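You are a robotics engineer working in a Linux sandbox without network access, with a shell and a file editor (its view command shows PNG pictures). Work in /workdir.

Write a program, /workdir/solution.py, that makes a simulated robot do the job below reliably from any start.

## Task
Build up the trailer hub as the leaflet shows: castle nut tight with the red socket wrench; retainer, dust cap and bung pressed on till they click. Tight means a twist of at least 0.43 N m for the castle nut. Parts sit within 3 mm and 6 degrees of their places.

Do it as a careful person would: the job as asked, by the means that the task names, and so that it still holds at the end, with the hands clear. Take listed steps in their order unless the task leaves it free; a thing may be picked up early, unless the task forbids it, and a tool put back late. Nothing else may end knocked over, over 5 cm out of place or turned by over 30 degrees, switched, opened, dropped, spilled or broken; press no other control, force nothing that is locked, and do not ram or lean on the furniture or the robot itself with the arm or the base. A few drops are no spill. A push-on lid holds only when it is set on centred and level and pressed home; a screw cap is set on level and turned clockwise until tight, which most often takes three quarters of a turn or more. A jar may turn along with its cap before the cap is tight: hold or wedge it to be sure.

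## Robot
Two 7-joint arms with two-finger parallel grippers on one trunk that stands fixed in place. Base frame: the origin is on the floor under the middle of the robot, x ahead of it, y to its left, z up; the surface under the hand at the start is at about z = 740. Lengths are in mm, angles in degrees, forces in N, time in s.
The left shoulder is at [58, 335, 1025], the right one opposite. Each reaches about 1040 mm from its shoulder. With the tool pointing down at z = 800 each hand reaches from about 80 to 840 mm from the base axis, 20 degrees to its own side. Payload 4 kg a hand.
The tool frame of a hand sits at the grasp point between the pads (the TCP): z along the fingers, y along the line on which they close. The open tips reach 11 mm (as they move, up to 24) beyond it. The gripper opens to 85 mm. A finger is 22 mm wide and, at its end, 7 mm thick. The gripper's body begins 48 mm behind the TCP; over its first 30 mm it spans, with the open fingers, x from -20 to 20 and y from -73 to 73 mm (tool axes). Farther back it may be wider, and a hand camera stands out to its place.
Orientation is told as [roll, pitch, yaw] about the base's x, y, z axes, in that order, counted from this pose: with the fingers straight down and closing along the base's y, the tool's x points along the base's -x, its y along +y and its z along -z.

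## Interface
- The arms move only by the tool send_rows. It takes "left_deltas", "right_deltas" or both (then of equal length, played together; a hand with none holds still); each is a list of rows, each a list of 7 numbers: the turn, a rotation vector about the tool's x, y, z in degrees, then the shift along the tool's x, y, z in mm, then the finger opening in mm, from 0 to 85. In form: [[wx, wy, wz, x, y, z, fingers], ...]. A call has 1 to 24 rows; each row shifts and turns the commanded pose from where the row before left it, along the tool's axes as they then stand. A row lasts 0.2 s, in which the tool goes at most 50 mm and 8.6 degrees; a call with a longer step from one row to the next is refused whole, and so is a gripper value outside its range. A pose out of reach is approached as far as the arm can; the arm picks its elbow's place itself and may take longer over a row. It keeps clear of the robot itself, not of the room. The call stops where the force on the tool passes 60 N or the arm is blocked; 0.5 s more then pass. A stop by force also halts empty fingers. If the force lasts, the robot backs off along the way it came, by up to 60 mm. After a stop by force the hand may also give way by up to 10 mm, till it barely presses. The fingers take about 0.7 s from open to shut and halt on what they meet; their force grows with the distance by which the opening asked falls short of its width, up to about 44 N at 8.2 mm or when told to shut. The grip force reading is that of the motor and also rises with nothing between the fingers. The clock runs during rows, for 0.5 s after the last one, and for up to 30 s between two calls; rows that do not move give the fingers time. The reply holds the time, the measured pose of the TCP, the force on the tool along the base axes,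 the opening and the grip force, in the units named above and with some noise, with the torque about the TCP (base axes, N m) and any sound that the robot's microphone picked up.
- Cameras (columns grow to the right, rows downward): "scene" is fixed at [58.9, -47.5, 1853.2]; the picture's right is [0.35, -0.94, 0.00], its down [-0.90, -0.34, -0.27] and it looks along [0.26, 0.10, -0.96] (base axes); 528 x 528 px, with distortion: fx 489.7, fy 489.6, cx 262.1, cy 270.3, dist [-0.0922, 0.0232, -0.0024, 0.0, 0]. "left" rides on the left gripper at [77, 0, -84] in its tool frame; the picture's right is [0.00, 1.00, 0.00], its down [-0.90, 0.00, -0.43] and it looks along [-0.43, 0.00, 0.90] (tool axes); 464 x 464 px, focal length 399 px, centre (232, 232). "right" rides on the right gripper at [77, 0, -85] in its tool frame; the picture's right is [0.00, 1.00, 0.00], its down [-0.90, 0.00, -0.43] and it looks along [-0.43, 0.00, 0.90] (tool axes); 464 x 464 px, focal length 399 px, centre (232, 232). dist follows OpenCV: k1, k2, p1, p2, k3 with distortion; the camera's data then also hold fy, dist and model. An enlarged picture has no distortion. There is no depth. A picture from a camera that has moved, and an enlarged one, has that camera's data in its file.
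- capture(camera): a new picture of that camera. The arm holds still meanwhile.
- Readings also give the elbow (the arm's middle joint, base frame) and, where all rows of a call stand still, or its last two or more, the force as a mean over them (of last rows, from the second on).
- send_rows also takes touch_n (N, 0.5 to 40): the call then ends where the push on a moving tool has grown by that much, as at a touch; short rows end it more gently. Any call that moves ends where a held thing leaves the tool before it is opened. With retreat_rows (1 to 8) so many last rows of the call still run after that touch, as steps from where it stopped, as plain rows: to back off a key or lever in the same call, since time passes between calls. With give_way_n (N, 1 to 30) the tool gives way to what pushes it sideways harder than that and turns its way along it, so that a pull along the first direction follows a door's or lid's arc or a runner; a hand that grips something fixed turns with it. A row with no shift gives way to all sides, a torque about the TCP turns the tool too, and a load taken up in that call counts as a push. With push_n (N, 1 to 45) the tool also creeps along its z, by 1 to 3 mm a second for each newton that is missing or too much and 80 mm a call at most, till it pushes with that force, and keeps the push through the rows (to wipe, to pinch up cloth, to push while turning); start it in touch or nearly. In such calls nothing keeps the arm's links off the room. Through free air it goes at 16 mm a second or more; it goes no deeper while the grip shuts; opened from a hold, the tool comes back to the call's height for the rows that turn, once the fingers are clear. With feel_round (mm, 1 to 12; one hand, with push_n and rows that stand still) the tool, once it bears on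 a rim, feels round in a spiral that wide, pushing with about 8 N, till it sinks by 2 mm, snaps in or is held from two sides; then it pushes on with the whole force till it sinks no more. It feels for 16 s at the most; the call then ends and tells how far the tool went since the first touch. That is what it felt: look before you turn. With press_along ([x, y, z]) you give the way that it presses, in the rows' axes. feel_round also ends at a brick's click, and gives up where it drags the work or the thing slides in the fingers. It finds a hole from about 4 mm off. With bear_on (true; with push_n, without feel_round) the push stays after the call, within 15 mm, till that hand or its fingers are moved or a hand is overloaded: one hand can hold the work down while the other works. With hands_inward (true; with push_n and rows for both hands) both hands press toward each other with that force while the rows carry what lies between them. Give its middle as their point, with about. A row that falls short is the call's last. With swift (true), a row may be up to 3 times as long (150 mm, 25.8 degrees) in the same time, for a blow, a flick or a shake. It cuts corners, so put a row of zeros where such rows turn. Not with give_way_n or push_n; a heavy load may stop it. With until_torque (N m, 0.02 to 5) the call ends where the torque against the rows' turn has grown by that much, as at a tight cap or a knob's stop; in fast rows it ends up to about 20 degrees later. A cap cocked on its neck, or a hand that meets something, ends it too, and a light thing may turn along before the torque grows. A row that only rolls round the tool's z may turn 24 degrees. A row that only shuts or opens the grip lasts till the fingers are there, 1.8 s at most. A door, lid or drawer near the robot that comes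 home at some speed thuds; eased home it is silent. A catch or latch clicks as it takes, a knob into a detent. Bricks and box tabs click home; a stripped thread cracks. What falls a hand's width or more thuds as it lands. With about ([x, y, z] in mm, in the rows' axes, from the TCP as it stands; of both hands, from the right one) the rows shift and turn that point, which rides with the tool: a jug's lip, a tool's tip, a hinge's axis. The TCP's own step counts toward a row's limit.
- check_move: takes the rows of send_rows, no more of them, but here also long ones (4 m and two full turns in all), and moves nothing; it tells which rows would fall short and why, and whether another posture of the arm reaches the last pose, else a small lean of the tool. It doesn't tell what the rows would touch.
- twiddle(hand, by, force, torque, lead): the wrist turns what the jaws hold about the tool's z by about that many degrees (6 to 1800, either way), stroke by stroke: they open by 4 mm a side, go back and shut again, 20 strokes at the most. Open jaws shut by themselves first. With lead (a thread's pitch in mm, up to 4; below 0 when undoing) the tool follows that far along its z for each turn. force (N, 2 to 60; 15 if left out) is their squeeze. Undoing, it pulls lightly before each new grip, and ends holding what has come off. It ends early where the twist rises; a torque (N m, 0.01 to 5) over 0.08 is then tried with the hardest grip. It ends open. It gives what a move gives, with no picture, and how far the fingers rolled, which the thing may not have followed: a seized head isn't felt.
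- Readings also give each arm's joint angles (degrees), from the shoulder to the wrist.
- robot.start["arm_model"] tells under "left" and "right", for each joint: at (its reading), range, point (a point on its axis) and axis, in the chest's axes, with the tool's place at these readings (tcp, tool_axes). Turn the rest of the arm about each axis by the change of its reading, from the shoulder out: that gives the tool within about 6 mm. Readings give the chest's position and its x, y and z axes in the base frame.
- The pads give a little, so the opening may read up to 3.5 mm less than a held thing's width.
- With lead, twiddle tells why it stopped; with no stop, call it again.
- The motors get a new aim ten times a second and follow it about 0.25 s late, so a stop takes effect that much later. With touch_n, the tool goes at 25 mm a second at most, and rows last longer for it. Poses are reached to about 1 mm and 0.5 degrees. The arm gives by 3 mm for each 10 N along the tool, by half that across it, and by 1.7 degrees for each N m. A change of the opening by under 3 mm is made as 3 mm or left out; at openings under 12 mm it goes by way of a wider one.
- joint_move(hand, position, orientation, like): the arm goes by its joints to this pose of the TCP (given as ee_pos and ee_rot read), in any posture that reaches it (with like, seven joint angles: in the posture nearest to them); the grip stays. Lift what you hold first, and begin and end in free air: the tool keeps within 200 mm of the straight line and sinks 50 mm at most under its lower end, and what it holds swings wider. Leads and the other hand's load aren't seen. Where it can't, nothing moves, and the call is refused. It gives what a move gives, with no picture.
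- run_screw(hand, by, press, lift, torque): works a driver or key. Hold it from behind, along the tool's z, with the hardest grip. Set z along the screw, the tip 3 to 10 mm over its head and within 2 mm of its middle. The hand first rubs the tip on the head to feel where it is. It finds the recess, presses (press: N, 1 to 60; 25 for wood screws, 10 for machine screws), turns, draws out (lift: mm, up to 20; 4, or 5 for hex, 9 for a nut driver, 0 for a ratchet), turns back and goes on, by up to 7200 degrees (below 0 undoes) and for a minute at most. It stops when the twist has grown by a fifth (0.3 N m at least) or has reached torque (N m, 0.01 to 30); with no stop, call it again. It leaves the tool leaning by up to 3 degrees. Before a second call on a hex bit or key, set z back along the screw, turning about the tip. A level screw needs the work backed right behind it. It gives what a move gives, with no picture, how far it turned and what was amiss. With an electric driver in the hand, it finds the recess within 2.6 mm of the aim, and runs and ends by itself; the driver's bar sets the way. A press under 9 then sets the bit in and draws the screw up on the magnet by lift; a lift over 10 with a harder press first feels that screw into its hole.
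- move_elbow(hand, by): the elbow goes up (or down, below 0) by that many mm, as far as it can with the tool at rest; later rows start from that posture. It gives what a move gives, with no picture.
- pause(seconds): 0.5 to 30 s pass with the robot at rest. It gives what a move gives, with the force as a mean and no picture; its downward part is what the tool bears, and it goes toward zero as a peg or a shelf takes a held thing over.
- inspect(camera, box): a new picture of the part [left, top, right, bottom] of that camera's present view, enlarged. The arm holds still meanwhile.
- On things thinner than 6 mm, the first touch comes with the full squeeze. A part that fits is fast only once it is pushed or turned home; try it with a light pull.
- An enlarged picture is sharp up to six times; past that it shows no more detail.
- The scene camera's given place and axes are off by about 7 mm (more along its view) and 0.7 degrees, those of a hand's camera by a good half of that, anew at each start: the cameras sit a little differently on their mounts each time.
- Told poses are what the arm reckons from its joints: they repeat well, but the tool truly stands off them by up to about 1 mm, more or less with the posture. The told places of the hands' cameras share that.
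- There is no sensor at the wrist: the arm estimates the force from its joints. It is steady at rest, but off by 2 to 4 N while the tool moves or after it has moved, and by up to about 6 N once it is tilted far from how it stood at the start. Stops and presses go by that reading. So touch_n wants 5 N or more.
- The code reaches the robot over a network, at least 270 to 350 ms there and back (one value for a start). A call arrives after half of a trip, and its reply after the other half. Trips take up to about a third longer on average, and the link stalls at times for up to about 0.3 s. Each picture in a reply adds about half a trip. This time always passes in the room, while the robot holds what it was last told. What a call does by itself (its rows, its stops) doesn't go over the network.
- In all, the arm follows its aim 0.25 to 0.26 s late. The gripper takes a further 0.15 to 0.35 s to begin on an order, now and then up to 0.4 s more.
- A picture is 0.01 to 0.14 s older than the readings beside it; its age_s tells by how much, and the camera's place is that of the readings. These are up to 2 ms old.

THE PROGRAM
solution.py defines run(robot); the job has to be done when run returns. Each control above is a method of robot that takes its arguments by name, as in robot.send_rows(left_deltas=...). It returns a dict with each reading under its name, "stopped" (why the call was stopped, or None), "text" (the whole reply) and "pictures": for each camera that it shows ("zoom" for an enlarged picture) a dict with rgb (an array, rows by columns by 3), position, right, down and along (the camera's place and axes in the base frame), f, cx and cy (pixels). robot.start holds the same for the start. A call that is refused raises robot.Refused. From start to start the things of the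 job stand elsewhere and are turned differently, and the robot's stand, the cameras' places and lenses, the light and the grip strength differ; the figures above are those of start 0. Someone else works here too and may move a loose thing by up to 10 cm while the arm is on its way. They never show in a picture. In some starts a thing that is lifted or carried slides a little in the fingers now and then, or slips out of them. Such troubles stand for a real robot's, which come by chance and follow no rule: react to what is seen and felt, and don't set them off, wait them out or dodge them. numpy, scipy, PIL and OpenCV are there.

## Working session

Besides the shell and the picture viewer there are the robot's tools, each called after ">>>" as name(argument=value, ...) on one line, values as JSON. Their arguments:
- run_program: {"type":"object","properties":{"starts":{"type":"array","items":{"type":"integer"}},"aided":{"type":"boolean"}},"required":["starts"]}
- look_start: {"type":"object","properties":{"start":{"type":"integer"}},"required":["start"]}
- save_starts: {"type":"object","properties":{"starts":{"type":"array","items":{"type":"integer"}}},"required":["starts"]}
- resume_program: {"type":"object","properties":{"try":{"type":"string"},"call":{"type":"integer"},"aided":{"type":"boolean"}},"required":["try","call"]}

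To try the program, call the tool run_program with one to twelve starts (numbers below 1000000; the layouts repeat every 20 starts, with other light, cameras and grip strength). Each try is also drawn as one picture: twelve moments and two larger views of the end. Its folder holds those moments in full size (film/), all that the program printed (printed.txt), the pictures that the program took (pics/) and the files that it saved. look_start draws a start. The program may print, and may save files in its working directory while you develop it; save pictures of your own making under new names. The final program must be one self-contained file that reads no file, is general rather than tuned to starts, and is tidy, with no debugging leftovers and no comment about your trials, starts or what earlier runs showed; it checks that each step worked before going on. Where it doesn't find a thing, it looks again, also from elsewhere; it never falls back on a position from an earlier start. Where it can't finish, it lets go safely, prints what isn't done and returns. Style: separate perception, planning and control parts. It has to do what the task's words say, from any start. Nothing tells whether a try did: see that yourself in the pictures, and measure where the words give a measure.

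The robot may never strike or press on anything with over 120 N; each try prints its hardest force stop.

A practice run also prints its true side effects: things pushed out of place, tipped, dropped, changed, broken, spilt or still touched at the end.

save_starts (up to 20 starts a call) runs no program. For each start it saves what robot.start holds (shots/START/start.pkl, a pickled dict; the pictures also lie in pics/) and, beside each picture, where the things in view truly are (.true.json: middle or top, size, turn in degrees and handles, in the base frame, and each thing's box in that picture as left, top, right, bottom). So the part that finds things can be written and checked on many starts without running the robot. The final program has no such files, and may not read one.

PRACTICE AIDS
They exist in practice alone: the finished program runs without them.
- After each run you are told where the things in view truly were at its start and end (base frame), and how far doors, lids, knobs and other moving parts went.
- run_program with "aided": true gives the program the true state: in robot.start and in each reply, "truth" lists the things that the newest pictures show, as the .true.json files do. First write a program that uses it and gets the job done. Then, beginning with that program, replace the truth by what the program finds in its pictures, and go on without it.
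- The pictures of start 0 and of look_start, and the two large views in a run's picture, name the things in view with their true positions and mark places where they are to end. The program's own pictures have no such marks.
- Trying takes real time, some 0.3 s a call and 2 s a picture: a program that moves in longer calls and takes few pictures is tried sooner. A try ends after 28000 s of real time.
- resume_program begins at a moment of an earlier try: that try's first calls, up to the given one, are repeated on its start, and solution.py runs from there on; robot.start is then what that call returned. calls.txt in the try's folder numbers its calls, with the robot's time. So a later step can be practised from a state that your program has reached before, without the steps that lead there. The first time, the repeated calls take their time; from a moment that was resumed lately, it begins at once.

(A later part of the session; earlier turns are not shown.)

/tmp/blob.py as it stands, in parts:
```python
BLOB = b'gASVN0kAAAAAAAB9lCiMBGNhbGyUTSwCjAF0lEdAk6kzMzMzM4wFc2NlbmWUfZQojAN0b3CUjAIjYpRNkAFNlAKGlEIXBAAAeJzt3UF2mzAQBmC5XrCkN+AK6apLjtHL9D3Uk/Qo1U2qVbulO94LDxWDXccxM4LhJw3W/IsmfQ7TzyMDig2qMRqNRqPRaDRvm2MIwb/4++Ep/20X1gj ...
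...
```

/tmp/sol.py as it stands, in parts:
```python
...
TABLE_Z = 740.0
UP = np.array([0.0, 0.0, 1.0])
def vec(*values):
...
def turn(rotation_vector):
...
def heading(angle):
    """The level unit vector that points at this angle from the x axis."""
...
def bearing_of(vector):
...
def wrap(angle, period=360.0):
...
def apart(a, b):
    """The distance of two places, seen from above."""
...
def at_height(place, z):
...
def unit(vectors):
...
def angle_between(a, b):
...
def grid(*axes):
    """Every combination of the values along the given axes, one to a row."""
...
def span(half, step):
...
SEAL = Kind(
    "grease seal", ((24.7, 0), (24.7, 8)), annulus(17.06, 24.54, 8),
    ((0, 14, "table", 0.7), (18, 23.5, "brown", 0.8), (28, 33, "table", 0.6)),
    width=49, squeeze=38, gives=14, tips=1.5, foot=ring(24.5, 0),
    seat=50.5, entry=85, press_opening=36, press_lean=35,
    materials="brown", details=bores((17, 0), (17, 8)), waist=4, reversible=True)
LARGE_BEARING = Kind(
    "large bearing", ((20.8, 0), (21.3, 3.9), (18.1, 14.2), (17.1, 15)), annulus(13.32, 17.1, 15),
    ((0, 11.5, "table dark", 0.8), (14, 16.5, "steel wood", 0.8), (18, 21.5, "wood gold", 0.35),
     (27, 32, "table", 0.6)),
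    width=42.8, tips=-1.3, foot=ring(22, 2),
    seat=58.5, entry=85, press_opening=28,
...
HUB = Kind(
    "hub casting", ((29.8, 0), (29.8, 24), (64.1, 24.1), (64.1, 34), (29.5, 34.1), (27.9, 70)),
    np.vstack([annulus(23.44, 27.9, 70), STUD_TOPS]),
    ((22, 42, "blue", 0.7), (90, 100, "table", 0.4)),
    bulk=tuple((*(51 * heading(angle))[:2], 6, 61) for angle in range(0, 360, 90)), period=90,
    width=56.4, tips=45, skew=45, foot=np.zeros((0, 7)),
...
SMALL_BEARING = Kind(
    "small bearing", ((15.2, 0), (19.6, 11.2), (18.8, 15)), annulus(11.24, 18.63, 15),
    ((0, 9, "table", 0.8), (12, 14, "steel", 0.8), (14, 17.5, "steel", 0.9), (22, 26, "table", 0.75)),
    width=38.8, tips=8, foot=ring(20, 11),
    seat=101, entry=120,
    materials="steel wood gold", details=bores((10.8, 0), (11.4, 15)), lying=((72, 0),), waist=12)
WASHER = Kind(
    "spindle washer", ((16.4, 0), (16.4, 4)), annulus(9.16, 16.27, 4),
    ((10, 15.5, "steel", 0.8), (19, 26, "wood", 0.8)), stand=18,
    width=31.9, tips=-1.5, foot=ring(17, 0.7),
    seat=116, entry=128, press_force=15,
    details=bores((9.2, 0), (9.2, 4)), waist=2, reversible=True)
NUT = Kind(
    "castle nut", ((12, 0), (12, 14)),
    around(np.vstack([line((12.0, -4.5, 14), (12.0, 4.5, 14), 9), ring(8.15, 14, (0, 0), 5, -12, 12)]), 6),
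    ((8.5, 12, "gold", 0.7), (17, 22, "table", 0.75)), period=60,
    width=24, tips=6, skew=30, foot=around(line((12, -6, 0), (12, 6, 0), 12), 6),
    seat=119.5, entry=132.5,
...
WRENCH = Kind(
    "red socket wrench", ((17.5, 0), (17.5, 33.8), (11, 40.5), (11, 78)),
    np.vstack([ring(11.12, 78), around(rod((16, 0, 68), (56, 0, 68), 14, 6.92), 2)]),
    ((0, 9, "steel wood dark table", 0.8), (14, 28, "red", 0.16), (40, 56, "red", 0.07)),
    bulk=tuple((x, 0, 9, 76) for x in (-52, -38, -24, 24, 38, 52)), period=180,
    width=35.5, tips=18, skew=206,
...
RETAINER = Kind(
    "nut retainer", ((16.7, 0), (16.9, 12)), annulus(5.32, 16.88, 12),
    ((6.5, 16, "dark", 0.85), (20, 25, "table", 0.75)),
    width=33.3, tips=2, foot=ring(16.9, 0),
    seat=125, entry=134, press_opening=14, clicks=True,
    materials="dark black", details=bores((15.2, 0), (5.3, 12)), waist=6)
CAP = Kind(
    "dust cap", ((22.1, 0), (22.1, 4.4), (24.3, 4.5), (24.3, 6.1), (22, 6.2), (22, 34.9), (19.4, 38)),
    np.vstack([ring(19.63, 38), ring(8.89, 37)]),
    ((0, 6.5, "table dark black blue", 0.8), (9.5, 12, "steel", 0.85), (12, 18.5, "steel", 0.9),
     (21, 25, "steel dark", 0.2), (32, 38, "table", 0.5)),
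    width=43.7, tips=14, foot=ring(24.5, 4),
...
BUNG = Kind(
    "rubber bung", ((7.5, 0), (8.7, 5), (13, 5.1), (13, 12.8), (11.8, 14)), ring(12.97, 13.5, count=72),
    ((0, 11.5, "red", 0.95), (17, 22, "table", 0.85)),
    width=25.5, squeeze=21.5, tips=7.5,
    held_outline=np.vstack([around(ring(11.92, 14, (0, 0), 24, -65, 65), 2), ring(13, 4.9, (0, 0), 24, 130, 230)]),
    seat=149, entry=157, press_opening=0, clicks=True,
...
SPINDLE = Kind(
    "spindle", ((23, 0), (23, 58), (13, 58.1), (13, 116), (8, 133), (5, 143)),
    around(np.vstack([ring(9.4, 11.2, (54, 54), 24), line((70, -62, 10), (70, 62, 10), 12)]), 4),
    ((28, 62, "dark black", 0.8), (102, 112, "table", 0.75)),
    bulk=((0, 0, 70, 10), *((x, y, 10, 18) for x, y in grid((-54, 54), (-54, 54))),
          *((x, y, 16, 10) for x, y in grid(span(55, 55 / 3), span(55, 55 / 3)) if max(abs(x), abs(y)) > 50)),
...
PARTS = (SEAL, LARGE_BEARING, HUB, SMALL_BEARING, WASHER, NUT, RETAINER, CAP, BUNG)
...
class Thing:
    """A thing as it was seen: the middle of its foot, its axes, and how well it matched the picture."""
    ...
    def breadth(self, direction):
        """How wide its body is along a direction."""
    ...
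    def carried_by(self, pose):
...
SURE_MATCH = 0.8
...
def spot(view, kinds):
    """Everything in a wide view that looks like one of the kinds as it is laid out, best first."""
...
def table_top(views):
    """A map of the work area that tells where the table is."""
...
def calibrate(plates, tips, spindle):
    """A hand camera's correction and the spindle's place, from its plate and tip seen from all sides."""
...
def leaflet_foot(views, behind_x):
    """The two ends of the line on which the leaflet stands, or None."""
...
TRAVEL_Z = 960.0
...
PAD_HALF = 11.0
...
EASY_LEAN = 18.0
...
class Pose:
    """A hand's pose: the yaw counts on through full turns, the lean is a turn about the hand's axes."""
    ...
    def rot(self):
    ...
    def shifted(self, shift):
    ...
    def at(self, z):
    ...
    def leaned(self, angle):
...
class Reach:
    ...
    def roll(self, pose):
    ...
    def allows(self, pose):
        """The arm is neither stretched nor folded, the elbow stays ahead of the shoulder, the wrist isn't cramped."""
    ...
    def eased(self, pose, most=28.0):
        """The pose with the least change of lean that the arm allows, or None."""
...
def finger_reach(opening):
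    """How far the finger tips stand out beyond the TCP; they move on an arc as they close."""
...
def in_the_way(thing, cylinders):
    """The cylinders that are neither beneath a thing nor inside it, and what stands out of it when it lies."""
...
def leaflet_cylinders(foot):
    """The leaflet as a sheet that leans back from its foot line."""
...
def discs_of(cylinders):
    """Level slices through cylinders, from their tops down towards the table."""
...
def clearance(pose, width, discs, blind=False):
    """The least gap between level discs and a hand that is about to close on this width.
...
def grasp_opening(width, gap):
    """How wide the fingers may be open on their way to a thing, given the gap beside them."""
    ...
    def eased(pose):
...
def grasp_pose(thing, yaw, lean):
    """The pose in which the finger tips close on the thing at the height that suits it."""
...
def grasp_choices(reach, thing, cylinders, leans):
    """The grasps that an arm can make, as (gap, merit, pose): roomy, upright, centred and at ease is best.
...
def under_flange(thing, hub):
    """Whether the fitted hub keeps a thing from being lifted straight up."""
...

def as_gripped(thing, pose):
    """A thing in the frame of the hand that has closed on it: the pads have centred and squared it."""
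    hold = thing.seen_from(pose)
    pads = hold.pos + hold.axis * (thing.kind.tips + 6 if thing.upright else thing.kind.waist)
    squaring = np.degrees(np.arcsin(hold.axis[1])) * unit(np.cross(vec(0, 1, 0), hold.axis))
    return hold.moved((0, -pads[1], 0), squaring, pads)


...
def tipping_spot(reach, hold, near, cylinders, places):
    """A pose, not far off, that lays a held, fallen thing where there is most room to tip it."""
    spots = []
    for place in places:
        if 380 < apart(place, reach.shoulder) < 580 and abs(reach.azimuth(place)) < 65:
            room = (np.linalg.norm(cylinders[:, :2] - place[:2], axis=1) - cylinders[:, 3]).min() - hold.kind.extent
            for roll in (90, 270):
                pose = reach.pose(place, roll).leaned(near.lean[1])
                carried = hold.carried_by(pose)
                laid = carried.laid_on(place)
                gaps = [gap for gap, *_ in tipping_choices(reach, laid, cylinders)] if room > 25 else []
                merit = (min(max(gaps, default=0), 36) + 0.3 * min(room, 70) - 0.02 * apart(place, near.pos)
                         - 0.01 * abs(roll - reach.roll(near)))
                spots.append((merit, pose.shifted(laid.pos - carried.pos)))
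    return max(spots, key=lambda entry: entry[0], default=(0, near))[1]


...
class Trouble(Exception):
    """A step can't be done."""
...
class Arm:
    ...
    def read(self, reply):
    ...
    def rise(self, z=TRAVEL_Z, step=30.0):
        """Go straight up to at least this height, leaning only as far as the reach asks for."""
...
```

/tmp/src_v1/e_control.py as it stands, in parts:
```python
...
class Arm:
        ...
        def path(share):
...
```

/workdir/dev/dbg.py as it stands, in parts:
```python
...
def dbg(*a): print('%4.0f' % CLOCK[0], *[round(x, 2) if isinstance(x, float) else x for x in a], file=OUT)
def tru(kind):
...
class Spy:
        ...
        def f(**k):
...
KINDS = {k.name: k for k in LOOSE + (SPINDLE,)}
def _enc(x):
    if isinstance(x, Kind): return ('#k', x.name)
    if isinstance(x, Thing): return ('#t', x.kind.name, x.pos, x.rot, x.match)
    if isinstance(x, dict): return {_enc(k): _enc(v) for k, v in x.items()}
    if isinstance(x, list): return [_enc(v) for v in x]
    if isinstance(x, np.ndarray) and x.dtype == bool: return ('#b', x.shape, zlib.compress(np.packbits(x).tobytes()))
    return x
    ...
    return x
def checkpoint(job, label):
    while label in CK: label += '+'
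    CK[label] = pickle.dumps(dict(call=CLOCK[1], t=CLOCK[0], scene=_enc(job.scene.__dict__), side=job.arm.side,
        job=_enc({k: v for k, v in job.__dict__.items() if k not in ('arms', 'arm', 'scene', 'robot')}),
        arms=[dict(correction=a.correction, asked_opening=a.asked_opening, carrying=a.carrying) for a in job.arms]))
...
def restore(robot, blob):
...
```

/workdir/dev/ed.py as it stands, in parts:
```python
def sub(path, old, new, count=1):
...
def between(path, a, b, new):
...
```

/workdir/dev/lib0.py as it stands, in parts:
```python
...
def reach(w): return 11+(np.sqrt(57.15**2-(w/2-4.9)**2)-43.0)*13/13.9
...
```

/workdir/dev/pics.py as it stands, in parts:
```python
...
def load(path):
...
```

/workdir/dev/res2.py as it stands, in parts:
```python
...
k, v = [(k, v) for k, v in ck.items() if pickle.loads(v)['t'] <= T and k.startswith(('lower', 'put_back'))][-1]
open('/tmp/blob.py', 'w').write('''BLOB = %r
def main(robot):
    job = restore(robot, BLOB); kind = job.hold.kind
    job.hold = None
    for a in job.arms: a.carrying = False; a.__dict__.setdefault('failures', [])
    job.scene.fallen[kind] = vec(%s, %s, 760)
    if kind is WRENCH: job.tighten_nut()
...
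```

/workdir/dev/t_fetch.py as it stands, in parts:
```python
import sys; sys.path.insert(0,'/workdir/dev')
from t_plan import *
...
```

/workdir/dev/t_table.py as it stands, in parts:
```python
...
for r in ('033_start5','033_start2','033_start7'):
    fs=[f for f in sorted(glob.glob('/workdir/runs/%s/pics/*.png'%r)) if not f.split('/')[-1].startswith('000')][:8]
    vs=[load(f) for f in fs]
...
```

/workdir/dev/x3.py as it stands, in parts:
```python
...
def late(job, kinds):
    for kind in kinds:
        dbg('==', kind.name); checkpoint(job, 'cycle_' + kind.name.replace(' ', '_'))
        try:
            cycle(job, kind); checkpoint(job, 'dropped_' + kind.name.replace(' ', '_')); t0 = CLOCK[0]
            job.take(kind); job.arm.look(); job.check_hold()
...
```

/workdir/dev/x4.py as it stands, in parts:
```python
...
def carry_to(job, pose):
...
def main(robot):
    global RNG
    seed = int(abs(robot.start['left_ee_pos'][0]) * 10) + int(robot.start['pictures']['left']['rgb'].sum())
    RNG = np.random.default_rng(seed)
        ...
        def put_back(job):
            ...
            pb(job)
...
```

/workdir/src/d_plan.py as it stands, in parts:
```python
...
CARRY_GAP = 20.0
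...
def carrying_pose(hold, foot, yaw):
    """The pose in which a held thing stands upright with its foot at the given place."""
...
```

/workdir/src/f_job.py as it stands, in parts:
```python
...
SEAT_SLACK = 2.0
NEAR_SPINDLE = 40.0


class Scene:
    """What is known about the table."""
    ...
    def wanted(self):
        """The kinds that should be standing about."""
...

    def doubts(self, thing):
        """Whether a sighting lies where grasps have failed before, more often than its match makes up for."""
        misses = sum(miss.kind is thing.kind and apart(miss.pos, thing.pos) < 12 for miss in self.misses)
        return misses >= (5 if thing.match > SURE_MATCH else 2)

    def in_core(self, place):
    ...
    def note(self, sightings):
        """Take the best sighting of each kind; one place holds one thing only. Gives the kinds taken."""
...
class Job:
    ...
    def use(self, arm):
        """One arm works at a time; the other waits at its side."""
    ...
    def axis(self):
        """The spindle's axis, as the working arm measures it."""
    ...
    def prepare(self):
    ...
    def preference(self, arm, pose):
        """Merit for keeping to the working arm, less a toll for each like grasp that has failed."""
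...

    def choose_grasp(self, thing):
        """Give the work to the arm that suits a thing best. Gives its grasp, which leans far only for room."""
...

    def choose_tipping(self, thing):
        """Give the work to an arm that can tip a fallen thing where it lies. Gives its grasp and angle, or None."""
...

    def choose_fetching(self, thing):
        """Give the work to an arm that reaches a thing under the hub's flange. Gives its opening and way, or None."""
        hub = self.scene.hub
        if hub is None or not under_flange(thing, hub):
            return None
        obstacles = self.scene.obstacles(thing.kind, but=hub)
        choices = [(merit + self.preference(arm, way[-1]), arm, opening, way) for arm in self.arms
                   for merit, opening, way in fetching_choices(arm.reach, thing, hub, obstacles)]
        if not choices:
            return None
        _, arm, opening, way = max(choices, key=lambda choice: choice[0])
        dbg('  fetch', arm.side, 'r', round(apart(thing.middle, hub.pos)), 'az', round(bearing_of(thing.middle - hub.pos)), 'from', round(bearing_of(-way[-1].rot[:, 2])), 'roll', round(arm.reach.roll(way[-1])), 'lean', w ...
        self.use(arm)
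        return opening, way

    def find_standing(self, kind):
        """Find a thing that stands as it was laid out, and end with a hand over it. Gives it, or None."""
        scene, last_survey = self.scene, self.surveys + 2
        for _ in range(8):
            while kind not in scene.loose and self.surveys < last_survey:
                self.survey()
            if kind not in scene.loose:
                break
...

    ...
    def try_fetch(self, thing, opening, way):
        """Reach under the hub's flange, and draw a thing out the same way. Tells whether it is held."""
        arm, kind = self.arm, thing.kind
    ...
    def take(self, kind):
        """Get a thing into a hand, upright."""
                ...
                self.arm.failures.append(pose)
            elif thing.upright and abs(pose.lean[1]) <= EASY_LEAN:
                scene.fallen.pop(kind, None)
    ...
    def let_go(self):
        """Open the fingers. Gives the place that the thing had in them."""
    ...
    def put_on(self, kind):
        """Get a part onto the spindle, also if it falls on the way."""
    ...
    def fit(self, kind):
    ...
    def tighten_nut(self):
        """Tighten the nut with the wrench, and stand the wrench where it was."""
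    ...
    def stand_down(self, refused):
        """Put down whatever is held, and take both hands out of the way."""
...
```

```bash
cd /workdir/dev; export OMP_NUM_THREADS=1; cp -r ../src /tmp/src_v8; python3 - <<'EOF'
from ed import *
sub('d_plan.py','''def as_gripped(thing, pose):''','''def pinching_choices(reach, thing, cylinders):
    """The ways to get any hold of a thing that has no room for its usual grasp, as (merit, opening, way).

    The pads may close on the ends of a lying thing, well off its middle, and high up on it.
    """
    discs, choices = discs_of(in_the_way(thing, cylinders)), []
    yaws = reach.yaws(thing.pos, bearing_of(thing.axis), 90 if thing.on_its_side else 15)
    for yaw, lean, aside, depth in grid(yaws, span(24, 12), span(7, 3.5), (8, 1)):
        pose = Pose(thing.pos, yaw).leaned(lean)
        across = pose.rot[:, 1]
        width, middle = thing.breadth(across), thing.waist + across * (across @ (thing.middle - thing.waist))
        lowest = max(middle[2] - depth, thing.lowest + 0.5) + PAD_HALF * abs(heading(lean)[1])
        tips = at_height(middle + aside * heading(yaw), lowest)
        grasp = replace(pose, pos=tips - finger_reach(min(width, 60)) * pose.rot[:, 2])
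        above = grasp.shifted(-(thing.breadth(UP) + 5) * pose.rot[:, 2])
        if width < 60 and reach.allows(grasp) and reach.allows(above) and reach.eased(above.at(TRAVEL_Z)):
            gap = clearance(grasp, width, discs, blind=True)
            merit = min(gap, 8) + 3 * min(gap - 4, 0) - 0.15 * abs(lean) - 0.6 * abs(aside) + depth
            if gap > -4:
                choices.append((merit, grasp_opening(width, gap), [above, above, grasp]))
    return choices


def as_gripped(thing, pose):''')
sub('d_plan.py','''    squaring = np.degrees(np.arcsin(hold.axis[1])) * unit(np.cross(vec(0, 1, 0), hold.axis))''',
'''    squaring = wrap(90 - angle_between(vec(0, 1, 0), hold.axis), 90) * unit(np.cross(vec(0, 1, 0), hold.axis))''')
sub('d_plan.py','for roll in (90, 270):','for roll in (90, 180, 270):')
sub('f_job.py','''    def doubts(self, thing):
        """Whether a sighting lies where grasps have failed before, more often than its match makes up for."""
        misses = sum(miss.kind is thing.kind and apart(miss.pos, thing.pos) < 12 for miss in self.misses)
        return misses >= (5 if thing.match > SURE_MATCH else 2)
''','''    def misses_at(self, thing):
        return sum(miss.kind is thing.kind and apart(miss.middle, thing.middle) < 12 for miss in self.misses)

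    def doubts(self, thing):
        """Whether a sighting lies where grasps have failed before, more often than its match makes up for."""
        return self.misses_at(thing) >= (6 if thing.match > SURE_MATCH else 2)
''')
between('f_job.py','    def choose_grasp(self, thing):','    def choose_tipping','''    def best_grasp(self, thing):
        """The grasp that suits a thing best, as (gap, arm, pose). It leans far only for room."""
        obstacles = in_the_way(thing, self.scene.obstacles(thing.kind))
        choices = []
        for leans in (sorted(span(EASY_LEAN, 1.0), key=abs), [-15.0], [15.0], [-25.0], [25.0], [-35.0], [35.0]):
            choices += [(merit + self.preference(arm, pose), gap, arm, pose) for arm in self.arms
                        for gap, merit, pose in grasp_choices(arm.reach, thing, obstacles, leans)]
            choices.sort(key=lambda choice: -choice[0])
            if choices and choices[0][1] > SCANT_GAP:
                break
        if not choices:
            raise Trouble(f"the {thing.kind.name} is out of reach")
        return choices[0][1:]

    def choose_grasp(self, thing):
        """Give the work to the arm that suits a thing best. Gives its grasp."""
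        gap, arm, pose = self.best_grasp(thing)
        dbg('  grasp', arm.side, thing.pos, 'roll', round(arm.reach.roll(pose)), 'lean', pose.lean[1], 'aside', round(apart(pose.pos, grasp_pose(thing, pose.yaw, pose.lean[1]).pos)), 'gap', round(gap))
        self.use(arm)
        return pose

''')
between('f_job.py','    def choose_fetching(self, thing):','    def find_standing','''    def choose_fetching(self, thing):
        """Give the work to an arm that can get a thing out of a tight spot. Gives its opening and way, or None.

        Unless the hub covers the thing, this takes turns with the usual grasp.
        """
        scene, hub = self.scene, self.scene.hub
        if hub is not None and under_flange(thing, hub):
            ways = partial(fetching_choices, thing=thing, hub=hub, cylinders=scene.obstacles(thing.kind, but=hub))
        elif scene.misses_at(thing) % 2 and self.best_grasp(thing)[0] <= SCANT_GAP:
            ways = partial(pinching_choices, thing=thing, cylinders=scene.obstacles(thing.kind))
        else:
            return None
        choices = [(merit + self.preference(arm, way[-1]), arm, opening, way)
                   for arm in self.arms for merit, opening, way in ways(arm.reach)]
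        if not choices:
            return None
        _, arm, opening, way = max(choices, key=lambda choice: choice[0])
        dbg('  fetch', arm.side, 'r', round(apart(thing.middle, self.axis)), 'az', round(bearing_of(thing.middle - self.axis)), 'from', round(bearing_of(-way[-1].rot[:, 2])), 'roll', round(arm.reach.roll(way[-1])), 'lean', way[-1].lean[1], 'merit', round(_), 'open', round(opening), 'at', way[-1].pos - thing.middle)
        self.use(arm)
        return opening, way

''')
sub('f_job.py','NEAR_SPINDLE = 40.0\n','NEAR_SPINDLE = 40.0\nSCANT_GAP = 4.0\n')
sub('f_job.py','"""Reach under the hub\'s flange, and draw a thing out the same way. Tells whether it is held."""','"""Reach into a tight spot, and draw a thing out the same way. Tells whether it is held."""')
sub('f_job.py','''            elif thing.upright and abs(pose.lean[1]) <= EASY_LEAN:''','''            elif thing.upright and abs(pose.lean[1]) <= EASY_LEAN and not fetching:''')
EOF
cat ../src/[a-z]_*.py > /tmp/sol.py
cat > mkstate.py <<'EOF'
# mkstate.py RUN: rebuild the job's knowledge from the pictures of a clean run
import sys; sys.path.insert(0,'/workdir/dev')
from pics import *
import os, base64, zlib
exec(open('/workdir/dev/dbg.py').read().split('def _enc')[1].join(['def _enc','']).split('def checkpoint')[0])
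d='/workdir/runs/%s/pics/'%sys.argv[1]
fs=[f for f in sorted(os.listdir(d),key=lambda f:int(f.split('_')[0])) if f.endswith('png') and not f.startswith('000')]
n=next(i for i,f in enumerate(fs) if 'zoom' in f)-1
views=[load(d+f) for f in fs[:n]]; sc=Scene()
sc.spindle=max([t for v in views for t in spot(v,[SPINDLE])],key=lambda t:t.match); sc.top=table_top(views[:8])
sc.leaflet=leaflet_cylinders(leaflet_foot(views[:8],sc.spindle.pos[0])); sc.note([t for v in views for t in spot(v,sc.wanted())])
corr={};axes={}
for k,side in enumerate(('right','left')):
    V=[load(d+f) for f in fs[n+6*k:n+6*k+6]]
    c,found=calibrate(V[::2],V[1::2],sc.spindle); sc.spindle=found; corr[side]=c; axes[side]=found.pos
homes=dict(sc.loose)
kind=KINDS[sys.argv[2]]
for k in PARTS[:PARTS.index(kind) if kind is not WRENCH else 6]:
    sc.loose.pop(k); sc.fitted.append(Thing(k,at_height(axes['left'],TABLE_Z+k.seat),turn(UP*(sc.spindle.yaw+45))))
sc.loose.pop(kind); sc.fallen[kind]=vec(float(sys.argv[3]),float(sys.argv[4]),760)
st=dict(call=0,t=0,scene=_enc(sc.__dict__),side=sys.argv[5],job=_enc(dict(axes=axes,homes={kind:homes[kind]},surveys=1)),arms=[dict(correction=corr[s]) for s in ('left','right')])
open('/tmp/blob.py','w').write('''BLOB = %r
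def main(robot):
    job = restore(robot, BLOB); kind = KINDS[%r]
    job.tighten_nut() if kind is WRENCH else job.put_on(kind)
    print('done')
''' % (base64.b64encode(pickle.dumps(st)),kind.name))
print(axes,corr)
pickle.dump(st,open('/tmp/st.pkl','wb'))
EOF
python3 mkstate.py 049_start1021 "castle nut" 690 0 right && cd .. && dev/build.sh dev/dbg.py /tmp/blob.py; sed -n 284,290p runs/049_start1021/calls.txt
```

```text
{'right': array([579.6,  50.3, 740. ]), 'left': array([580.3,  49.5, 740. ])} {'right': array([ 1.9, -2.2,  0. , -0.5,  0.1, -0.3]), 'left': array([ 0.9, -1.1, -2.8,  0. , -0. , -0. ])}
284 483.0 s send_rows
285 485.0 s send_rows
286 487.7 s send_rows
287 489.3 s send_rows
288 491.2 s send_rows
289 494.2 s send_rows
290 494.5 s capture
```

>>> resume_program(try="049_start1021", call=288, aided=true)

```text
start 1021: the program ran to its end; ended at 765 s after 125 calls; force stops 0; side effects: none; picture: runs/050_start1021/film.png
truly, at the start (base frame, mm): grease seal middle [427.0, 334.0, 744.0], turned 51.0 degrees; large bearing middle [388.0, 157.0, 747.0], turned 66.0 degrees; hub casting middle [513.0, 179.0, 775.0], turned -5.0 degrees; small bearing middle [632.0, 407.0, 747.0], turned -15.0 degrees; spindle washer middle [470.0, -90.0, 760.0], turned -90.0 degrees; castle nut middle [719.0, 1.0, 747.0], turned 129.0 degrees; nut retainer middle [448.0, -8.0, 746.0], turned 52.0 degrees; dust cap middle [584.0, -230.0, 759.0], turned 29.0 degrees; rubber bung middle [516.0, -372.0, 747.0], turned 126.0 degrees; red socket wrench middle [694.0, -319.0, 779.0], turned -114.0 degrees
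truly, at the end (base frame, mm): hub casting middle [580.0, 50.0, 825.0], turned 93.0 degrees; small bearing middle [580.0, 50.0, 849.0], turned -48.0 degrees; spindle washer middle [580.0, 50.0, 859.0], turned -68.0 degrees; castle nut middle [580.0, 50.0, 876.0], turned 35.0 degrees; nut retainer middle [448.0, -8.0, 746.0], turned 52.0 degrees; rubber bung middle [516.0, -372.0, 747.0], turned 126.0 degrees; trailer hub leaflet middle [873.0, 90.0, 873.0], turned -95.0 degrees; red socket wrench middle [694.0, -319.0, 779.0], turned -114.0 degrees
done
```

```bash
cd /workdir; cat runs/050_start1021/dbg.txt | cut -c1-200
```

```text
 496     fits [(0.59, 0.89, 90, 740), (0.56, 0.86, 90, 740), (0.48, 0.9, 91, 740), (0.45, 0.87, 90, 740), (0.24, 0.6, 89, 741)]
 496   fallen? [662.  -8. 750.] 0.89 90 740 e(-0.4 -0.8 -0.0 y11 t90)
 496   grasp right [662.7 -13.8 752. ] roll 118 lean 0.0 aside 0 gap -11
 508   close 0.91 e(-0.6 1.3 -0.0 y12 t90) moved [-0.2  2.1  0. ]
 514   missed
 522     fits [(0.58, 0.88, 90, 740), (0.57, 0.87, 90, 740), (0.49, 0.91, 91, 740), (0.48, 0.9, 90, 740), (0.44, 0.85, 90, 740)]
 522   fallen? [661.9  -6.8 750. ] 0.88 90 740 e(-0.7 -0.2 0.0 y-29 t90)
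 522   fetch right r 100 az -34 from -180 roll 28 lean 0.0 merit 0 open 22 at [ 7.   0.1 23.2]
 531    posture [676.2  -0.2 982.6] [669.3  -6.1 960. ] [ 27.8  67.5  61.6   1.9 -64.7 109.2  61.9]
 557   pinched [ 0.  -0.1  0.2] 13.9 [ 1.6 -0.3 -2. ]
 559    stop [669.6  -6.1 798.6] [ 1.4 -0.8  0.7] stopped in row 7 (right hand): the held thing left the tool; the commanded pose is now the
 564   missed
 571    posture [670.9  -4.4 991.4] [ 684.2    5.8 1000. ] [ 28.8  67.2 -12.3   2.3  14.7 108.5 121.9]
 579     fits [(0.53, 0.83, 90, 740), (0.52, 0.82, 90, 740), (0.43, 0.83, 91, 740), (0.42, 0.83, 90, 740), (0.12, 0.45, 89, 740)]
 579   fallen? [666.   -6.3 750. ] 0.83 90 740 e(-0.5 -0.0 0.0 y-30 t90)
 579   grasp right [666.2 -13.  752. ] roll 301 lean 0.0 aside 0 gap -11
 586    posture [672.5  -1.4 977. ] [666.5  -6.5 960. ] [ 29.7  68.   37.2   1.5 -34.7 109.2 -62.9]
 600   close 0.9 e(-0.7 0.6 0.0 y-30 t90) moved [-0.2  0.6  0. ]
 608   missed
 614    posture [666.9  -1.1 990.9] [ 688.5    5.9 1000. ] [  26.1   66.9   12.2    2.2  -17.8  109.4 -101.4]
 622     fits [(0.54, 0.84, 90, 740), (0.54, 0.84, 90, 740), (0.41, 0.82, 91, 740), (0.13, 0.46, 95, 740), (0.06, 0.37, 67, 740)]
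 622   fallen? [665.  -8. 750.] 0.84 90 740 e(-0.6 -0.6 0.0 y-30 t90)
 622   fetch right r 104 az -33 from -180 roll 211 lean 0.0 merit -9 open 22 at [ 0.  -0.  23.2]
 639   pinched [0.1 0.4 0.5] 13.9 [ 0.5 -1.  -1.3]
 642   carry [905, 880, 809, 800, 800, 800, 800, 800, 800, 800, 800, 800, 800, 800]
 656   set down -0.5 [ 0.4 -0.5  0.9]
 665     fits [(0.59, 0.89, 90, 740), (0.59, 0.89, 90, 740), (0.45, 0.86, 90, 740), (0.39, 0.79, 89, 741), (0.21, 0.56, 90, 740)]
 665   fallen? [ 474. -444.  750.] 0.89 90 740 e(-1.3 0.0 0.0 y27 t90)
 665   tip right 90 roll 90 -36.0 90.0
 679   close 0.85 e(-0.3 -0.2 0.0 y27 t90) moved [ 0.9 -0.2  0. ]
 692   gripped [ 0.2 -0.1  0.1] 27.6 [-0.6 -0.4  0.8]
 703   set down 8.9 [ 1.7 -1.2  0.2]
 714     fits [(0.59, 0.89, 0, 740), (0.58, 0.88, 0, 740), (0.34, 0.64, 180, 740), (0.27, 0.57, 180, 740), (0.23, 0.59, 172, 740)]
 714   fallen? [ 471.7 -444.9  750. ] 0.89 0 740 e(-1.0 0.3 0.0 y0 t0)
 714   grasp right [ 473.  -445.7  740. ] roll 185 lean 0.0 aside 0 gap 34
 727   close 0.96 e(0.0 0.8 0.0 y0 t0) moved [1.  0.5 0. ]
 734   gripped [0.3 0.1 0.3] 23.9 [-0.9 -2.1 -0.2]
 736   carry [795, 795, 795, 795, 795, 795, 795, 795, 795, 795, 795, 862, 915, 935]
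 744    held [ 1.   1.3 -0.9] 0.94 moved [ 1.   1.3 -0.9] 0.94 ang 0.1
 744   hold 0.94 [ 1.   1.3 -0.9] e(-0.7 0.4 1.0 y1 t0)
 749   lowered 132.0 [ -0.6   0.2 -17. ] [ 0.9 -1.6  0.1]
 760   started 130.0 [-1.3 -4.1 -3. ] 0.13
 764   seen 0.92 over seat 9.9 tilt 0 e(-0.4 0.3 0.4 y0 t0)
```

```bash
cd /workdir/dev; python3 - <<'EOF'
from ed import *
sub('d_plan.py','span(24, 12), span(7, 3.5), (8, 1))','span(24, 12), span(5, 2.5), (8, 1))')
EOF
cat > x9.py <<'EOF'
# many drops on the way to the spindle (needs x4)
LIMIT = [1e9]
_hunt = Job.hunt
def hunt(job, *a):
    if CLOCK[0] > LIMIT[0]: raise Trouble('time')
    return _hunt(job, *a)
Job.hunt = hunt
def main(robot):
    global RNG, CHANCE
    seed = int(abs(robot.start['left_ee_pos'][0]) * 10) + int(robot.start['pictures']['left']['rgb'].sum())
    RNG = np.random.default_rng(seed); CHANCE = 0
    job = Job(robot); job.prepare()
    rest = [SMALL_BEARING, WASHER, NUT, RETAINER, CAP, BUNG, WRENCH]; RNG.shuffle(rest)
    out = []
    for kind in [SEAL, LARGE_BEARING, HUB] + rest + rest:
        if CLOCK[0] > 1750: break
        if kind in job.scene.fallen: continue
        LIMIT[0] = CLOCK[0] + 420; t0 = CLOCK[0]; dbg('==', kind.name)
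        try:
            if kind not in PARTS[:3] or RNG.random() < 0.4:
                try:
                    job.take(kind); DROPS.clear(); CHANCE = 1
                    roll = job.arm.reach.wound_up if kind in (NUT, WRENCH) else 180
                    job.carry_to(carrying_pose(job.hold, at_height(job.axis, job.scene.stack_top + CARRY_GAP), job.arm.reach.pose(job.axis, roll).yaw))
                except Slipped:
                    job.scene.fallen[kind] = job.let_go()
                CHANCE = 0; checkpoint(job, 'dropped_' + kind.name.replace(' ', '_')); t0 = CLOCK[0]
            if kind in PARTS[:3]: job.fit(kind)
            else:
                for _ in range(3):
                    try:
                        job.take(kind)
                        if apart(job.hold.carried_by(job.arm.pose).pos, job.axis) < 40: job.arm.rise(step=10.0)
                        if kind is WASHER: job.homes[kind] = replace(job.homes[kind], pos=at_height(job.homes[kind].pos, 758))
                        job.put_back(); break
                    except Slipped: job.scene.fallen[kind] = job.let_go()
            out.append('%s %d' % (kind.name[:8], CLOCK[0] - t0))
        except Trouble as e:
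            CHANCE = 0; out.append('FAIL %s: %s' % (kind.name, e)); dbg('FAIL', e, tru(kind))
            if kind in PARTS[:3] or job.hold is not None: break
            job.scene.fallen.setdefault(kind, job.axis)
    print('; '.join(out))
    job.stand_down(robot.Refused)
EOF
cd ..; dev/build.sh dev/dbg.py dev/x4.py dev/x9.py
```

```text
(no output)
```

>>> run_program(starts=[2001,2003,2004,2005,2006,2008,2009,2010,2011,2013,2015,2018], aided=true)

```text
start 2001: the program ran to its end; ended at 1820 s after 850 calls; force stops 0; side effects: axle retainer on the floor; picture: runs/051_start2001/film.png
truly, at the start (base frame, mm): grease seal middle [427.0, 334.0, 744.0], turned 51.0 degrees; large bearing middle [388.0, 157.0, 747.0], turned 66.0 degrees; hub casting middle [513.0, 179.0, 775.0], turned -5.0 degrees; small bearing middle [632.0, 407.0, 747.0], turned -15.0 degrees; spindle washer middle [470.0, -90.0, 760.0], turned -90.0 degrees; castle nut middle [719.0, 1.0, 747.0], turned 129.0 degrees; nut retainer middle [448.0, -8.0, 746.0], turned 52.0 degrees; dust cap middle [584.0, -230.0, 759.0], turned 29.0 degrees; rubber bung middle [516.0, -372.0, 747.0], turned 126.0 degrees
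truly, at the end (base frame, mm): large bearing middle [580.0, 50.0, 806.0], turned -169.0 degrees; hub casting middle [580.0, 50.0, 825.0], turned 90.0 degrees; small bearing middle [632.0, 407.0, 747.0], turned -85.0 degrees; spindle washer middle [469.0, -91.0, 760.0], turned -15.0 degrees; castle nut middle [717.0, 0.0, 747.0], turned -51.0 degrees; nut retainer middle [264.0, -344.0, 6.0], turned -60.0 degrees; dust cap middle [584.0, -231.0, 759.0], turned -180.0 degrees; rubber bung middle [516.0, -372.0, 747.0], turned 165.0 degrees; red socket wrench middle [693.0, -319.0, 779.0], turned -114.0 degrees
grease s 84; large be 80; hub cast 64; small be 44; red sock 49; rubber b 38; FAIL nut retainer: time; spindle  43; dust cap 46; castle n 55; small be 43; red sock 44; rubber b 87; spindle  44; dust cap 43

start 2003: the program ran to its end; ended at 1756 s after 835 calls; force stops 0; side effects: none; picture: runs/051_start2003/film.png
truly, at the start (base frame, mm): grease seal middle [371.0, 58.0, 744.0], turned 30.0 degrees; large bearing middle [605.0, 149.0, 747.0], turned -60.0 degrees; hub casting middle [461.0, 200.0, 775.0], turned 21.0 degrees; small bearing middle [483.0, 354.0, 747.0], turned -139.0 degrees; spindle washer middle [420.0, -140.0, 760.0], turned -90.0 degrees; castle nut middle [358.0, -86.0, 747.0], turned 48.0 degrees; nut retainer middle [510.0, -235.0, 746.0], turned 118.0 degrees; dust cap middle [386.0, -253.0, 759.0], turned 164.0 degrees; rubber bung middle [617.0, -193.0, 747.0], turned -100.0 degrees; red socket wrench middle [597.0, -336.0, 779.0], turned -107.0 degrees
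truly, at the end (base frame, mm): hub casting middle [530.0, 0.0, 825.0], turned 0.0 degrees; spindle washer middle [421.0, -140.0, 760.0], turned 129.0 degrees; castle nut middle [358.0, -85.0, 747.0], turned 49.0 degrees; nut retainer middle [510.0, -236.0, 746.0], turned -42.0 degrees; dust cap middle [386.0, -253.0, 759.0], turned -141.0 degrees
grease s 87; large be 78; hub cast 77; castle n 167; spindle  50; red sock 53; nut reta 41; rubber b 209; dust cap 198; small be 42; castle n 55; spindle  45; red sock 148; nut reta 45

start 2004: the program ran to its end; ended at 2162 s after 1024 calls; force stops 0; side effects: none; picture: runs/051_start2004/film.png
truly, at the start (base frame, mm): grease seal middle [396.0, 99.0, 744.0], turned 150.0 degrees; large bearing middle [388.0, -45.0, 747.0], turned 68.0 degrees; hub casting middle [472.0, 335.0, 775.0], turned 36.0 degrees; small bearing middle [485.0, 169.0, 747.0], turned 5.0 degrees; spindle washer middle [420.0, -140.0, 760.0], turned -90.0 degrees; castle nut middle [371.0, -218.0, 747.0], turned 163.0 degrees; nut retainer middle [573.0, -216.0, 746.0], turned 108.0 degrees; dust cap middle [481.0, -245.0, 759.0], turned -21.0 degrees; rubber bung middle [573.0, -145.0, 747.0], turned 88.0 degrees
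truly, at the end (base frame, mm): hub casting middle [530.0, 0.0, 825.0], turned -14.0 degrees; small bearing middle [486.0, 168.0, 747.0], turned 33.0 degrees; spindle washer middle [595.0, 318.0, 742.0], turned 161.0 degrees; castle nut middle [371.0, -218.0, 747.0], turned 102.0 degrees; nut retainer middle [572.0, -222.0, 746.0], turned 172.0 degrees; dust cap middle [483.0, -245.0, 759.0], turned -33.0 degrees; rubber bung middle [573.0, -144.0, 747.0], turned -153.0 degrees; red socket wrench middle [536.0, -369.0, 779.0], turned 76.0 degrees
grease s 112; large be 77; hub cast 69; castle n 53; rubber b 194; spindle  41; small be 123; nut reta 54; red sock 179; dust cap 163; castle n 141; rubber b 54; FAIL spindle washer: time

start 2005: the program ran to its end; ended at 1851 s after 886 calls; force stops 0; side effects: none; picture: runs/051_start2005/film.png
truly, at the start (base frame, mm): grease seal middle [305.0, 168.0, 744.0], turned -99.0 degrees; large bearing middle [272.0, 343.0, 747.0], turned 162.0 degrees; hub casting middle [459.0, 186.0, 775.0], turned 55.0 degrees; small bearing middle [350.0, 325.0, 747.0], turned -85.0 degrees; spindle washer middle [320.0, -140.0, 760.0], turned -90.0 degrees; castle nut middle [580.0, 5.0, 747.0], turned 58.0 degrees; nut retainer middle [471.0, -163.0, 746.0], turned 110.0 degrees; dust cap middle [299.0, -274.0, 759.0], turned -4.0 degrees; rubber bung middle [544.0, -67.0, 747.0], turned 47.0 degrees; trailer hub leaflet middle [744.0, 8.0, 873.0], turned -85.0 degrees
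truly, at the end (base frame, mm): hub casting middle [430.0, 0.0, 825.0], turned 90.0 degrees; small bearing middle [351.0, 326.0, 747.0], turned 128.0 degrees; spindle washer middle [319.0, -140.0, 760.0], turned 73.0 degrees; castle nut middle [579.0, 4.0, 747.0], turned -60.0 degrees; nut retainer middle [472.0, -163.0, 746.0], turned -129.0 degrees; dust cap middle [300.0, -274.0, 759.0], turned 154.0 degrees; rubber bung middle [545.0, -66.0, 747.0], turned -137.0 degrees; red socket wrench middle [564.0, -318.0, 779.0], turned 91.0 degrees
grease s 120; large be 85; hub cast 80; dust cap 154; rubber b 39; spindle  52; nut reta 47; small be 43; castle n 43; red sock 53; dust cap 47; rubber b 42; spindle  34; nut reta 199; small be 93; castle n 149

start 2006: the program ran to its end; ended at 1770 s after 738 calls; force stops 0; side effects: none; picture: runs/051_start2006/film.png
truly, at the start (base frame, mm): grease seal middle [368.0, 46.0, 744.0], turned -139.0 degrees; large bearing middle [483.0, 178.0, 747.0], turned -71.0 degrees; hub casting middle [525.0, 337.0, 775.0], turned 174.0 degrees; small bearing middle [414.0, 161.0, 747.0], turned 64.0 degrees; spindle washer middle [420.0, -90.0, 760.0], turned -90.0 degrees; castle nut middle [595.0, -128.0, 747.0], turned -70.0 degrees; nut retainer middle [389.0, -249.0, 746.0], turned 130.0 degrees; dust cap middle [482.0, -233.0, 759.0], turned -149.0 degrees; rubber bung middle [354.0, -122.0, 747.0], turned 136.0 degrees
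truly, at the end (base frame, mm): hub casting middle [530.0, 50.0, 825.0], turned 180.0 degrees; small bearing middle [414.0, 161.0, 747.0], turned 52.0 degrees; spindle washer middle [420.0, -90.0, 760.0], turned -90.0 degrees; castle nut middle [529.0, 27.0, 867.0], turned 83.0 degrees; nut retainer middle [389.0, -249.0, 746.0], turned 160.0 degrees; dust cap middle [483.0, -232.0, 759.0], turned -71.0 degrees; rubber bung middle [356.0, -121.0, 747.0], turned 20.0 degrees; red socket wrench middle [636.0, -284.0, 779.0], turned 83.0 degrees
grease s 356; large be 107; hub cast 79; dust cap 45; red sock 230; rubber b 41; FAIL castle nut: time; small be 49; nut reta 43

start 2008: the program ran to its end; ended at 2036 s after 962 calls; force stops 0; side effects: none; picture: runs/051_start2008/film.png
truly, at the start (base frame, mm): grease seal middle [393.0, 391.0, 744.0], turned 26.0 degrees; large bearing middle [437.0, 79.0, 747.0], turned 171.0 degrees; hub casting middle [613.0, 269.0, 775.0], turned -44.0 degrees; small bearing middle [581.0, 98.0, 747.0], turned 35.0 degrees; spindle washer middle [420.0, -190.0, 760.0], turned -90.0 degrees; castle nut middle [543.0, -192.0, 747.0], turned -25.0 degrees; nut retainer middle [436.0, -291.0, 746.0], turned 5.0 degrees; dust cap middle [673.0, -107.0, 759.0], turned 62.0 degrees; rubber bung middle [550.0, -442.0, 747.0], turned -129.0 degrees; red socket wrench middle [476.0, -413.0, 779.0], turned -83.0 degrees
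truly, at the end (base frame, mm): hub casting middle [530.0, -50.0, 825.0], turned 0.0 degrees; small bearing middle [581.0, 98.0, 747.0], turned 118.0 degrees; spindle washer middle [420.0, -191.0, 760.0], turned -177.0 degrees; castle nut middle [544.0, -205.0, 747.0], turned 126.0 degrees; nut retainer middle [436.0, -291.0, 746.0], turned -24.0 degrees; dust cap middle [673.0, -107.0, 759.0], turned -124.0 degrees; rubber bung middle [551.0, -442.0, 747.0], turned -132.0 degrees; red socket wrench middle [476.0, -413.0, 779.0], turned -83.0 degrees
grease s 80; large be 78; hub cast 66; dust cap 40; spindle  61; small be 44; castle n 145; nut reta 41; red sock 59; rubber b 44; dust cap 139; spindle  54; small be 43; castle n 225; nut reta 323

start 2009: the program ran to its end; ended at 1802 s after 863 calls; force stops 0; side effects: axle dust cap on the floor; axle bung on the floor; picture: runs/051_start2009/film.png
truly, at the start (base frame, mm): grease seal middle [554.0, 64.0, 744.0], turned 62.0 degrees; large bearing middle [380.0, 5.0, 747.0], turned 30.0 degrees; hub casting middle [571.0, 206.0, 775.0], turned 38.0 degrees; small bearing middle [372.0, 248.0, 747.0], turned 147.0 degrees; spindle washer middle [420.0, -240.0, 760.0], turned -90.0 degrees; castle nut middle [396.0, -78.0, 747.0], turned -15.0 degrees; nut retainer middle [340.0, -107.0, 746.0], turned -63.0 degrees; dust cap middle [646.0, -177.0, 759.0], turned 90.0 degrees; rubber bung middle [558.0, -237.0, 747.0], turned 178.0 degrees
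truly, at the end (base frame, mm): 
grease s 77; large be 72; hub cast 65; FAIL castle nut: time; small be 42; FAIL rubber bung: the rubber bung isn't to be seen; spindle  76; red sock 42; FAIL dust cap: the dust cap isn't to be seen

start 2010: the program ran to its end; ended at 1896 s after 870 calls; force stops 0; side effects: none; picture: runs/051_start2010/film.png
truly, at the start (base frame, mm): grease seal middle [572.0, 165.0, 744.0], turned 101.0 degrees; large bearing middle [270.0, 79.0, 747.0], turned 68.0 degrees; hub casting middle [380.0, 277.0, 775.0], turned -78.0 degrees; small bearing middle [283.0, 156.0, 747.0], turned -166.0 degrees; spindle washer middle [320.0, -40.0, 760.0], turned -90.0 degrees; castle nut middle [438.0, -166.0, 747.0], turned 151.0 degrees; nut retainer middle [299.0, -251.0, 746.0], turned -102.0 degrees; dust cap middle [528.0, -9.0, 759.0], turned -69.0 degrees; rubber bung middle [461.0, -99.0, 747.0], turned 83.0 degrees; red socket wrench middle [563.0, -202.0, 779.0], turned -89.0 degrees; trailer hub leaflet middle [767.0, 59.0, 873.0], turned -83.0 degrees
truly, at the end (base frame, mm): hub casting middle [430.0, 100.0, 825.0], turned -91.0 degrees; small bearing middle [283.0, 155.0, 747.0], turned -84.0 degrees; spindle washer middle [321.0, -41.0, 760.0], turned -14.0 degrees; castle nut middle [438.0, -166.0, 747.0], turned -86.0 degrees; nut retainer middle [299.0, -251.0, 746.0], turned -112.0 degrees; dust cap middle [562.0, -30.0, 759.0], turned -119.0 degrees; rubber bung middle [463.0, -98.0, 747.0], turned -177.0 degrees
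grease s 70; large be 72; hub cast 112; small be 154; red sock 160; dust cap 48; nut reta 49; rubber b 39; castle n 154; spindle  123; small be 46; red sock 50; dust cap 52; nut reta 44; rubber b 189

start 2011: the program ran to its end; ended at 1910 s after 876 calls; force stops 0; side effects: none; picture: runs/051_start2011/film.png
truly, at the start (base frame, mm): grease seal middle [412.0, 87.0, 744.0], turned -69.0 degrees; large bearing middle [461.0, 203.0, 747.0], turned -106.0 degrees; hub casting middle [682.0, 248.0, 775.0], turned 178.0 degrees; small bearing middle [549.0, 336.0, 747.0], turned -60.0 degrees; spindle washer middle [470.0, -140.0, 760.0], turned -90.0 degrees; castle nut middle [653.0, -280.0, 747.0], turned -138.0 degrees; nut retainer middle [422.0, -1.0, 746.0], turned -35.0 degrees; dust cap middle [622.0, -138.0, 759.0], turned 19.0 degrees; rubber bung middle [491.0, 45.0, 747.0], turned 106.0 degrees; red socket wrench middle [569.0, -262.0, 779.0], turned -86.0 degrees
truly, at the end (base frame, mm): hub casting middle [580.0, 0.0, 825.0], turned 176.0 degrees; small bearing middle [548.0, 336.0, 747.0], turned 168.0 degrees; spindle washer middle [470.0, -140.0, 760.0], turned 170.0 degrees; castle nut middle [652.0, -279.0, 747.0], turned 42.0 degrees; nut retainer middle [422.0, -1.0, 746.0], turned -143.0 degrees; dust cap middle [625.0, -133.0, 759.0], turned -46.0 degrees; rubber bung middle [504.0, 32.0, 754.0], turned 124.0 degrees; red socket wrench middle [543.0, -229.0, 779.0], turned 94.0 degrees
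grease s 70; large be 163; hub cast 54; spindle  61; red sock 51; nut reta 41; rubber b 140; dust cap 212; small be 145; castle n 42; spindle  106; red sock 284

start 2013: the program ran to its end; ended at 1883 s after 835 calls; force stops 0; side effects: none; picture: runs/051_start2013/film.png
truly, at the start (base frame, mm): grease seal middle [354.0, -20.0, 744.0], turned -143.0 degrees; large bearing middle [438.0, 411.0, 747.0], turned -18.0 degrees; hub casting middle [572.0, 277.0, 775.0], turned 147.0 degrees; small bearing middle [502.0, 145.0, 747.0], turned -29.0 degrees; spindle washer middle [420.0, -140.0, 760.0], turned -90.0 degrees; castle nut middle [677.0, -172.0, 747.0], turned -158.0 degrees; nut retainer middle [661.0, -234.0, 746.0], turned 21.0 degrees; dust cap middle [662.0, 19.0, 759.0], turned -164.0 degrees; rubber bung middle [554.0, -123.0, 747.0], turned -49.0 degrees; red socket wrench middle [488.0, -362.0, 779.0], turned -89.0 degrees
truly, at the end (base frame, mm): hub casting middle [530.0, 0.0, 825.0], turned -180.0 degrees; small bearing middle [503.0, 146.0, 747.0], turned -104.0 degrees; spindle washer middle [420.0, -139.0, 760.0], turned -117.0 degrees; castle nut middle [676.0, -171.0, 747.0], turned 82.0 degrees; nut retainer middle [662.0, -233.0, 746.0], turned 135.0 degrees; dust cap middle [662.0, 20.0, 759.0], turned -144.0 degrees; rubber bung middle [536.0, -21.0, 868.0], turned 65.0 degrees; red socket wrench middle [488.0, -364.0, 779.0], turned -89.0 degrees
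grease s 83; large be 282; hub cast 72; nut reta 42; dust cap 46; small be 226; red sock 106; castle n 51; FAIL rubber bung: time; spindle  99

start 2015: the program ran to its end; ended at 1763 s after 810 calls; force stops 0; side effects: none; picture: runs/051_start2015/film.png
truly, at the start (base frame, mm): grease seal middle [416.0, 154.0, 744.0], turned 1.0 degrees; large bearing middle [385.0, 282.0, 747.0], turned -136.0 degrees; hub casting middle [590.0, 240.0, 775.0], turned 95.0 degrees; small bearing middle [353.0, 476.0, 747.0], turned -23.0 degrees; spindle washer middle [370.0, -90.0, 760.0], turned -90.0 degrees; castle nut middle [365.0, -233.0, 747.0], turned 46.0 degrees; nut retainer middle [505.0, -117.0, 746.0], turned -70.0 degrees; dust cap middle [366.0, -390.0, 759.0], turned 178.0 degrees; rubber bung middle [547.0, -259.0, 747.0], turned 128.0 degrees; red socket wrench middle [613.0, -191.0, 779.0], turned -80.0 degrees
truly, at the end (base frame, mm): 
grease s 108; large be 83; hub cast 66; castle n 47; red sock 198; small be 41; spindle  51; rubber b 68; nut reta 207; dust cap 49; castle n 51; red sock 220; small be 37; spindle  51

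start 2018: the program ran to its end; ended at 2072 s after 914 calls; force stops 0; side effects: none; picture: runs/051_start2018/film.png
truly, at the start (base frame, mm): grease seal middle [299.0, 479.0, 744.0], turned -147.0 degrees; large bearing middle [494.0, 236.0, 747.0], turned -153.0 degrees; hub casting middle [486.0, 393.0, 775.0], turned -80.0 degrees; small bearing middle [283.0, 103.0, 747.0], turned 3.0 degrees; spindle washer middle [320.0, -40.0, 760.0], turned -90.0 degrees; castle nut middle [519.0, -125.0, 747.0], turned 104.0 degrees; nut retainer middle [314.0, -116.0, 746.0], turned 91.0 degrees; dust cap middle [277.0, 31.0, 759.0], turned 81.0 degrees; rubber bung middle [502.0, -4.0, 747.0], turned 123.0 degrees; red socket wrench middle [456.0, -158.0, 779.0], turned -81.0 degrees
truly, at the end (base frame, mm): hub casting middle [430.0, 100.0, 825.0], turned -90.0 degrees; small bearing middle [283.0, 102.0, 747.0], turned -126.0 degrees; spindle washer middle [320.0, -40.0, 760.0], turned 111.0 degrees; castle nut middle [519.0, -125.0, 747.0], turned -77.0 degrees; nut retainer middle [312.0, -116.0, 746.0], turned -60.0 degrees; dust cap middle [381.0, 117.0, 773.0], turned -34.0 degrees; rubber bung middle [502.0, -4.0, 747.0], turned -165.0 degrees
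grease s 74; large be 340; hub cast 78; castle n 65; dust cap 47; nut reta 238; small be 52; red sock 50; rubber b 133; spindle  54; castle n 42; FAIL dust cap: time
```

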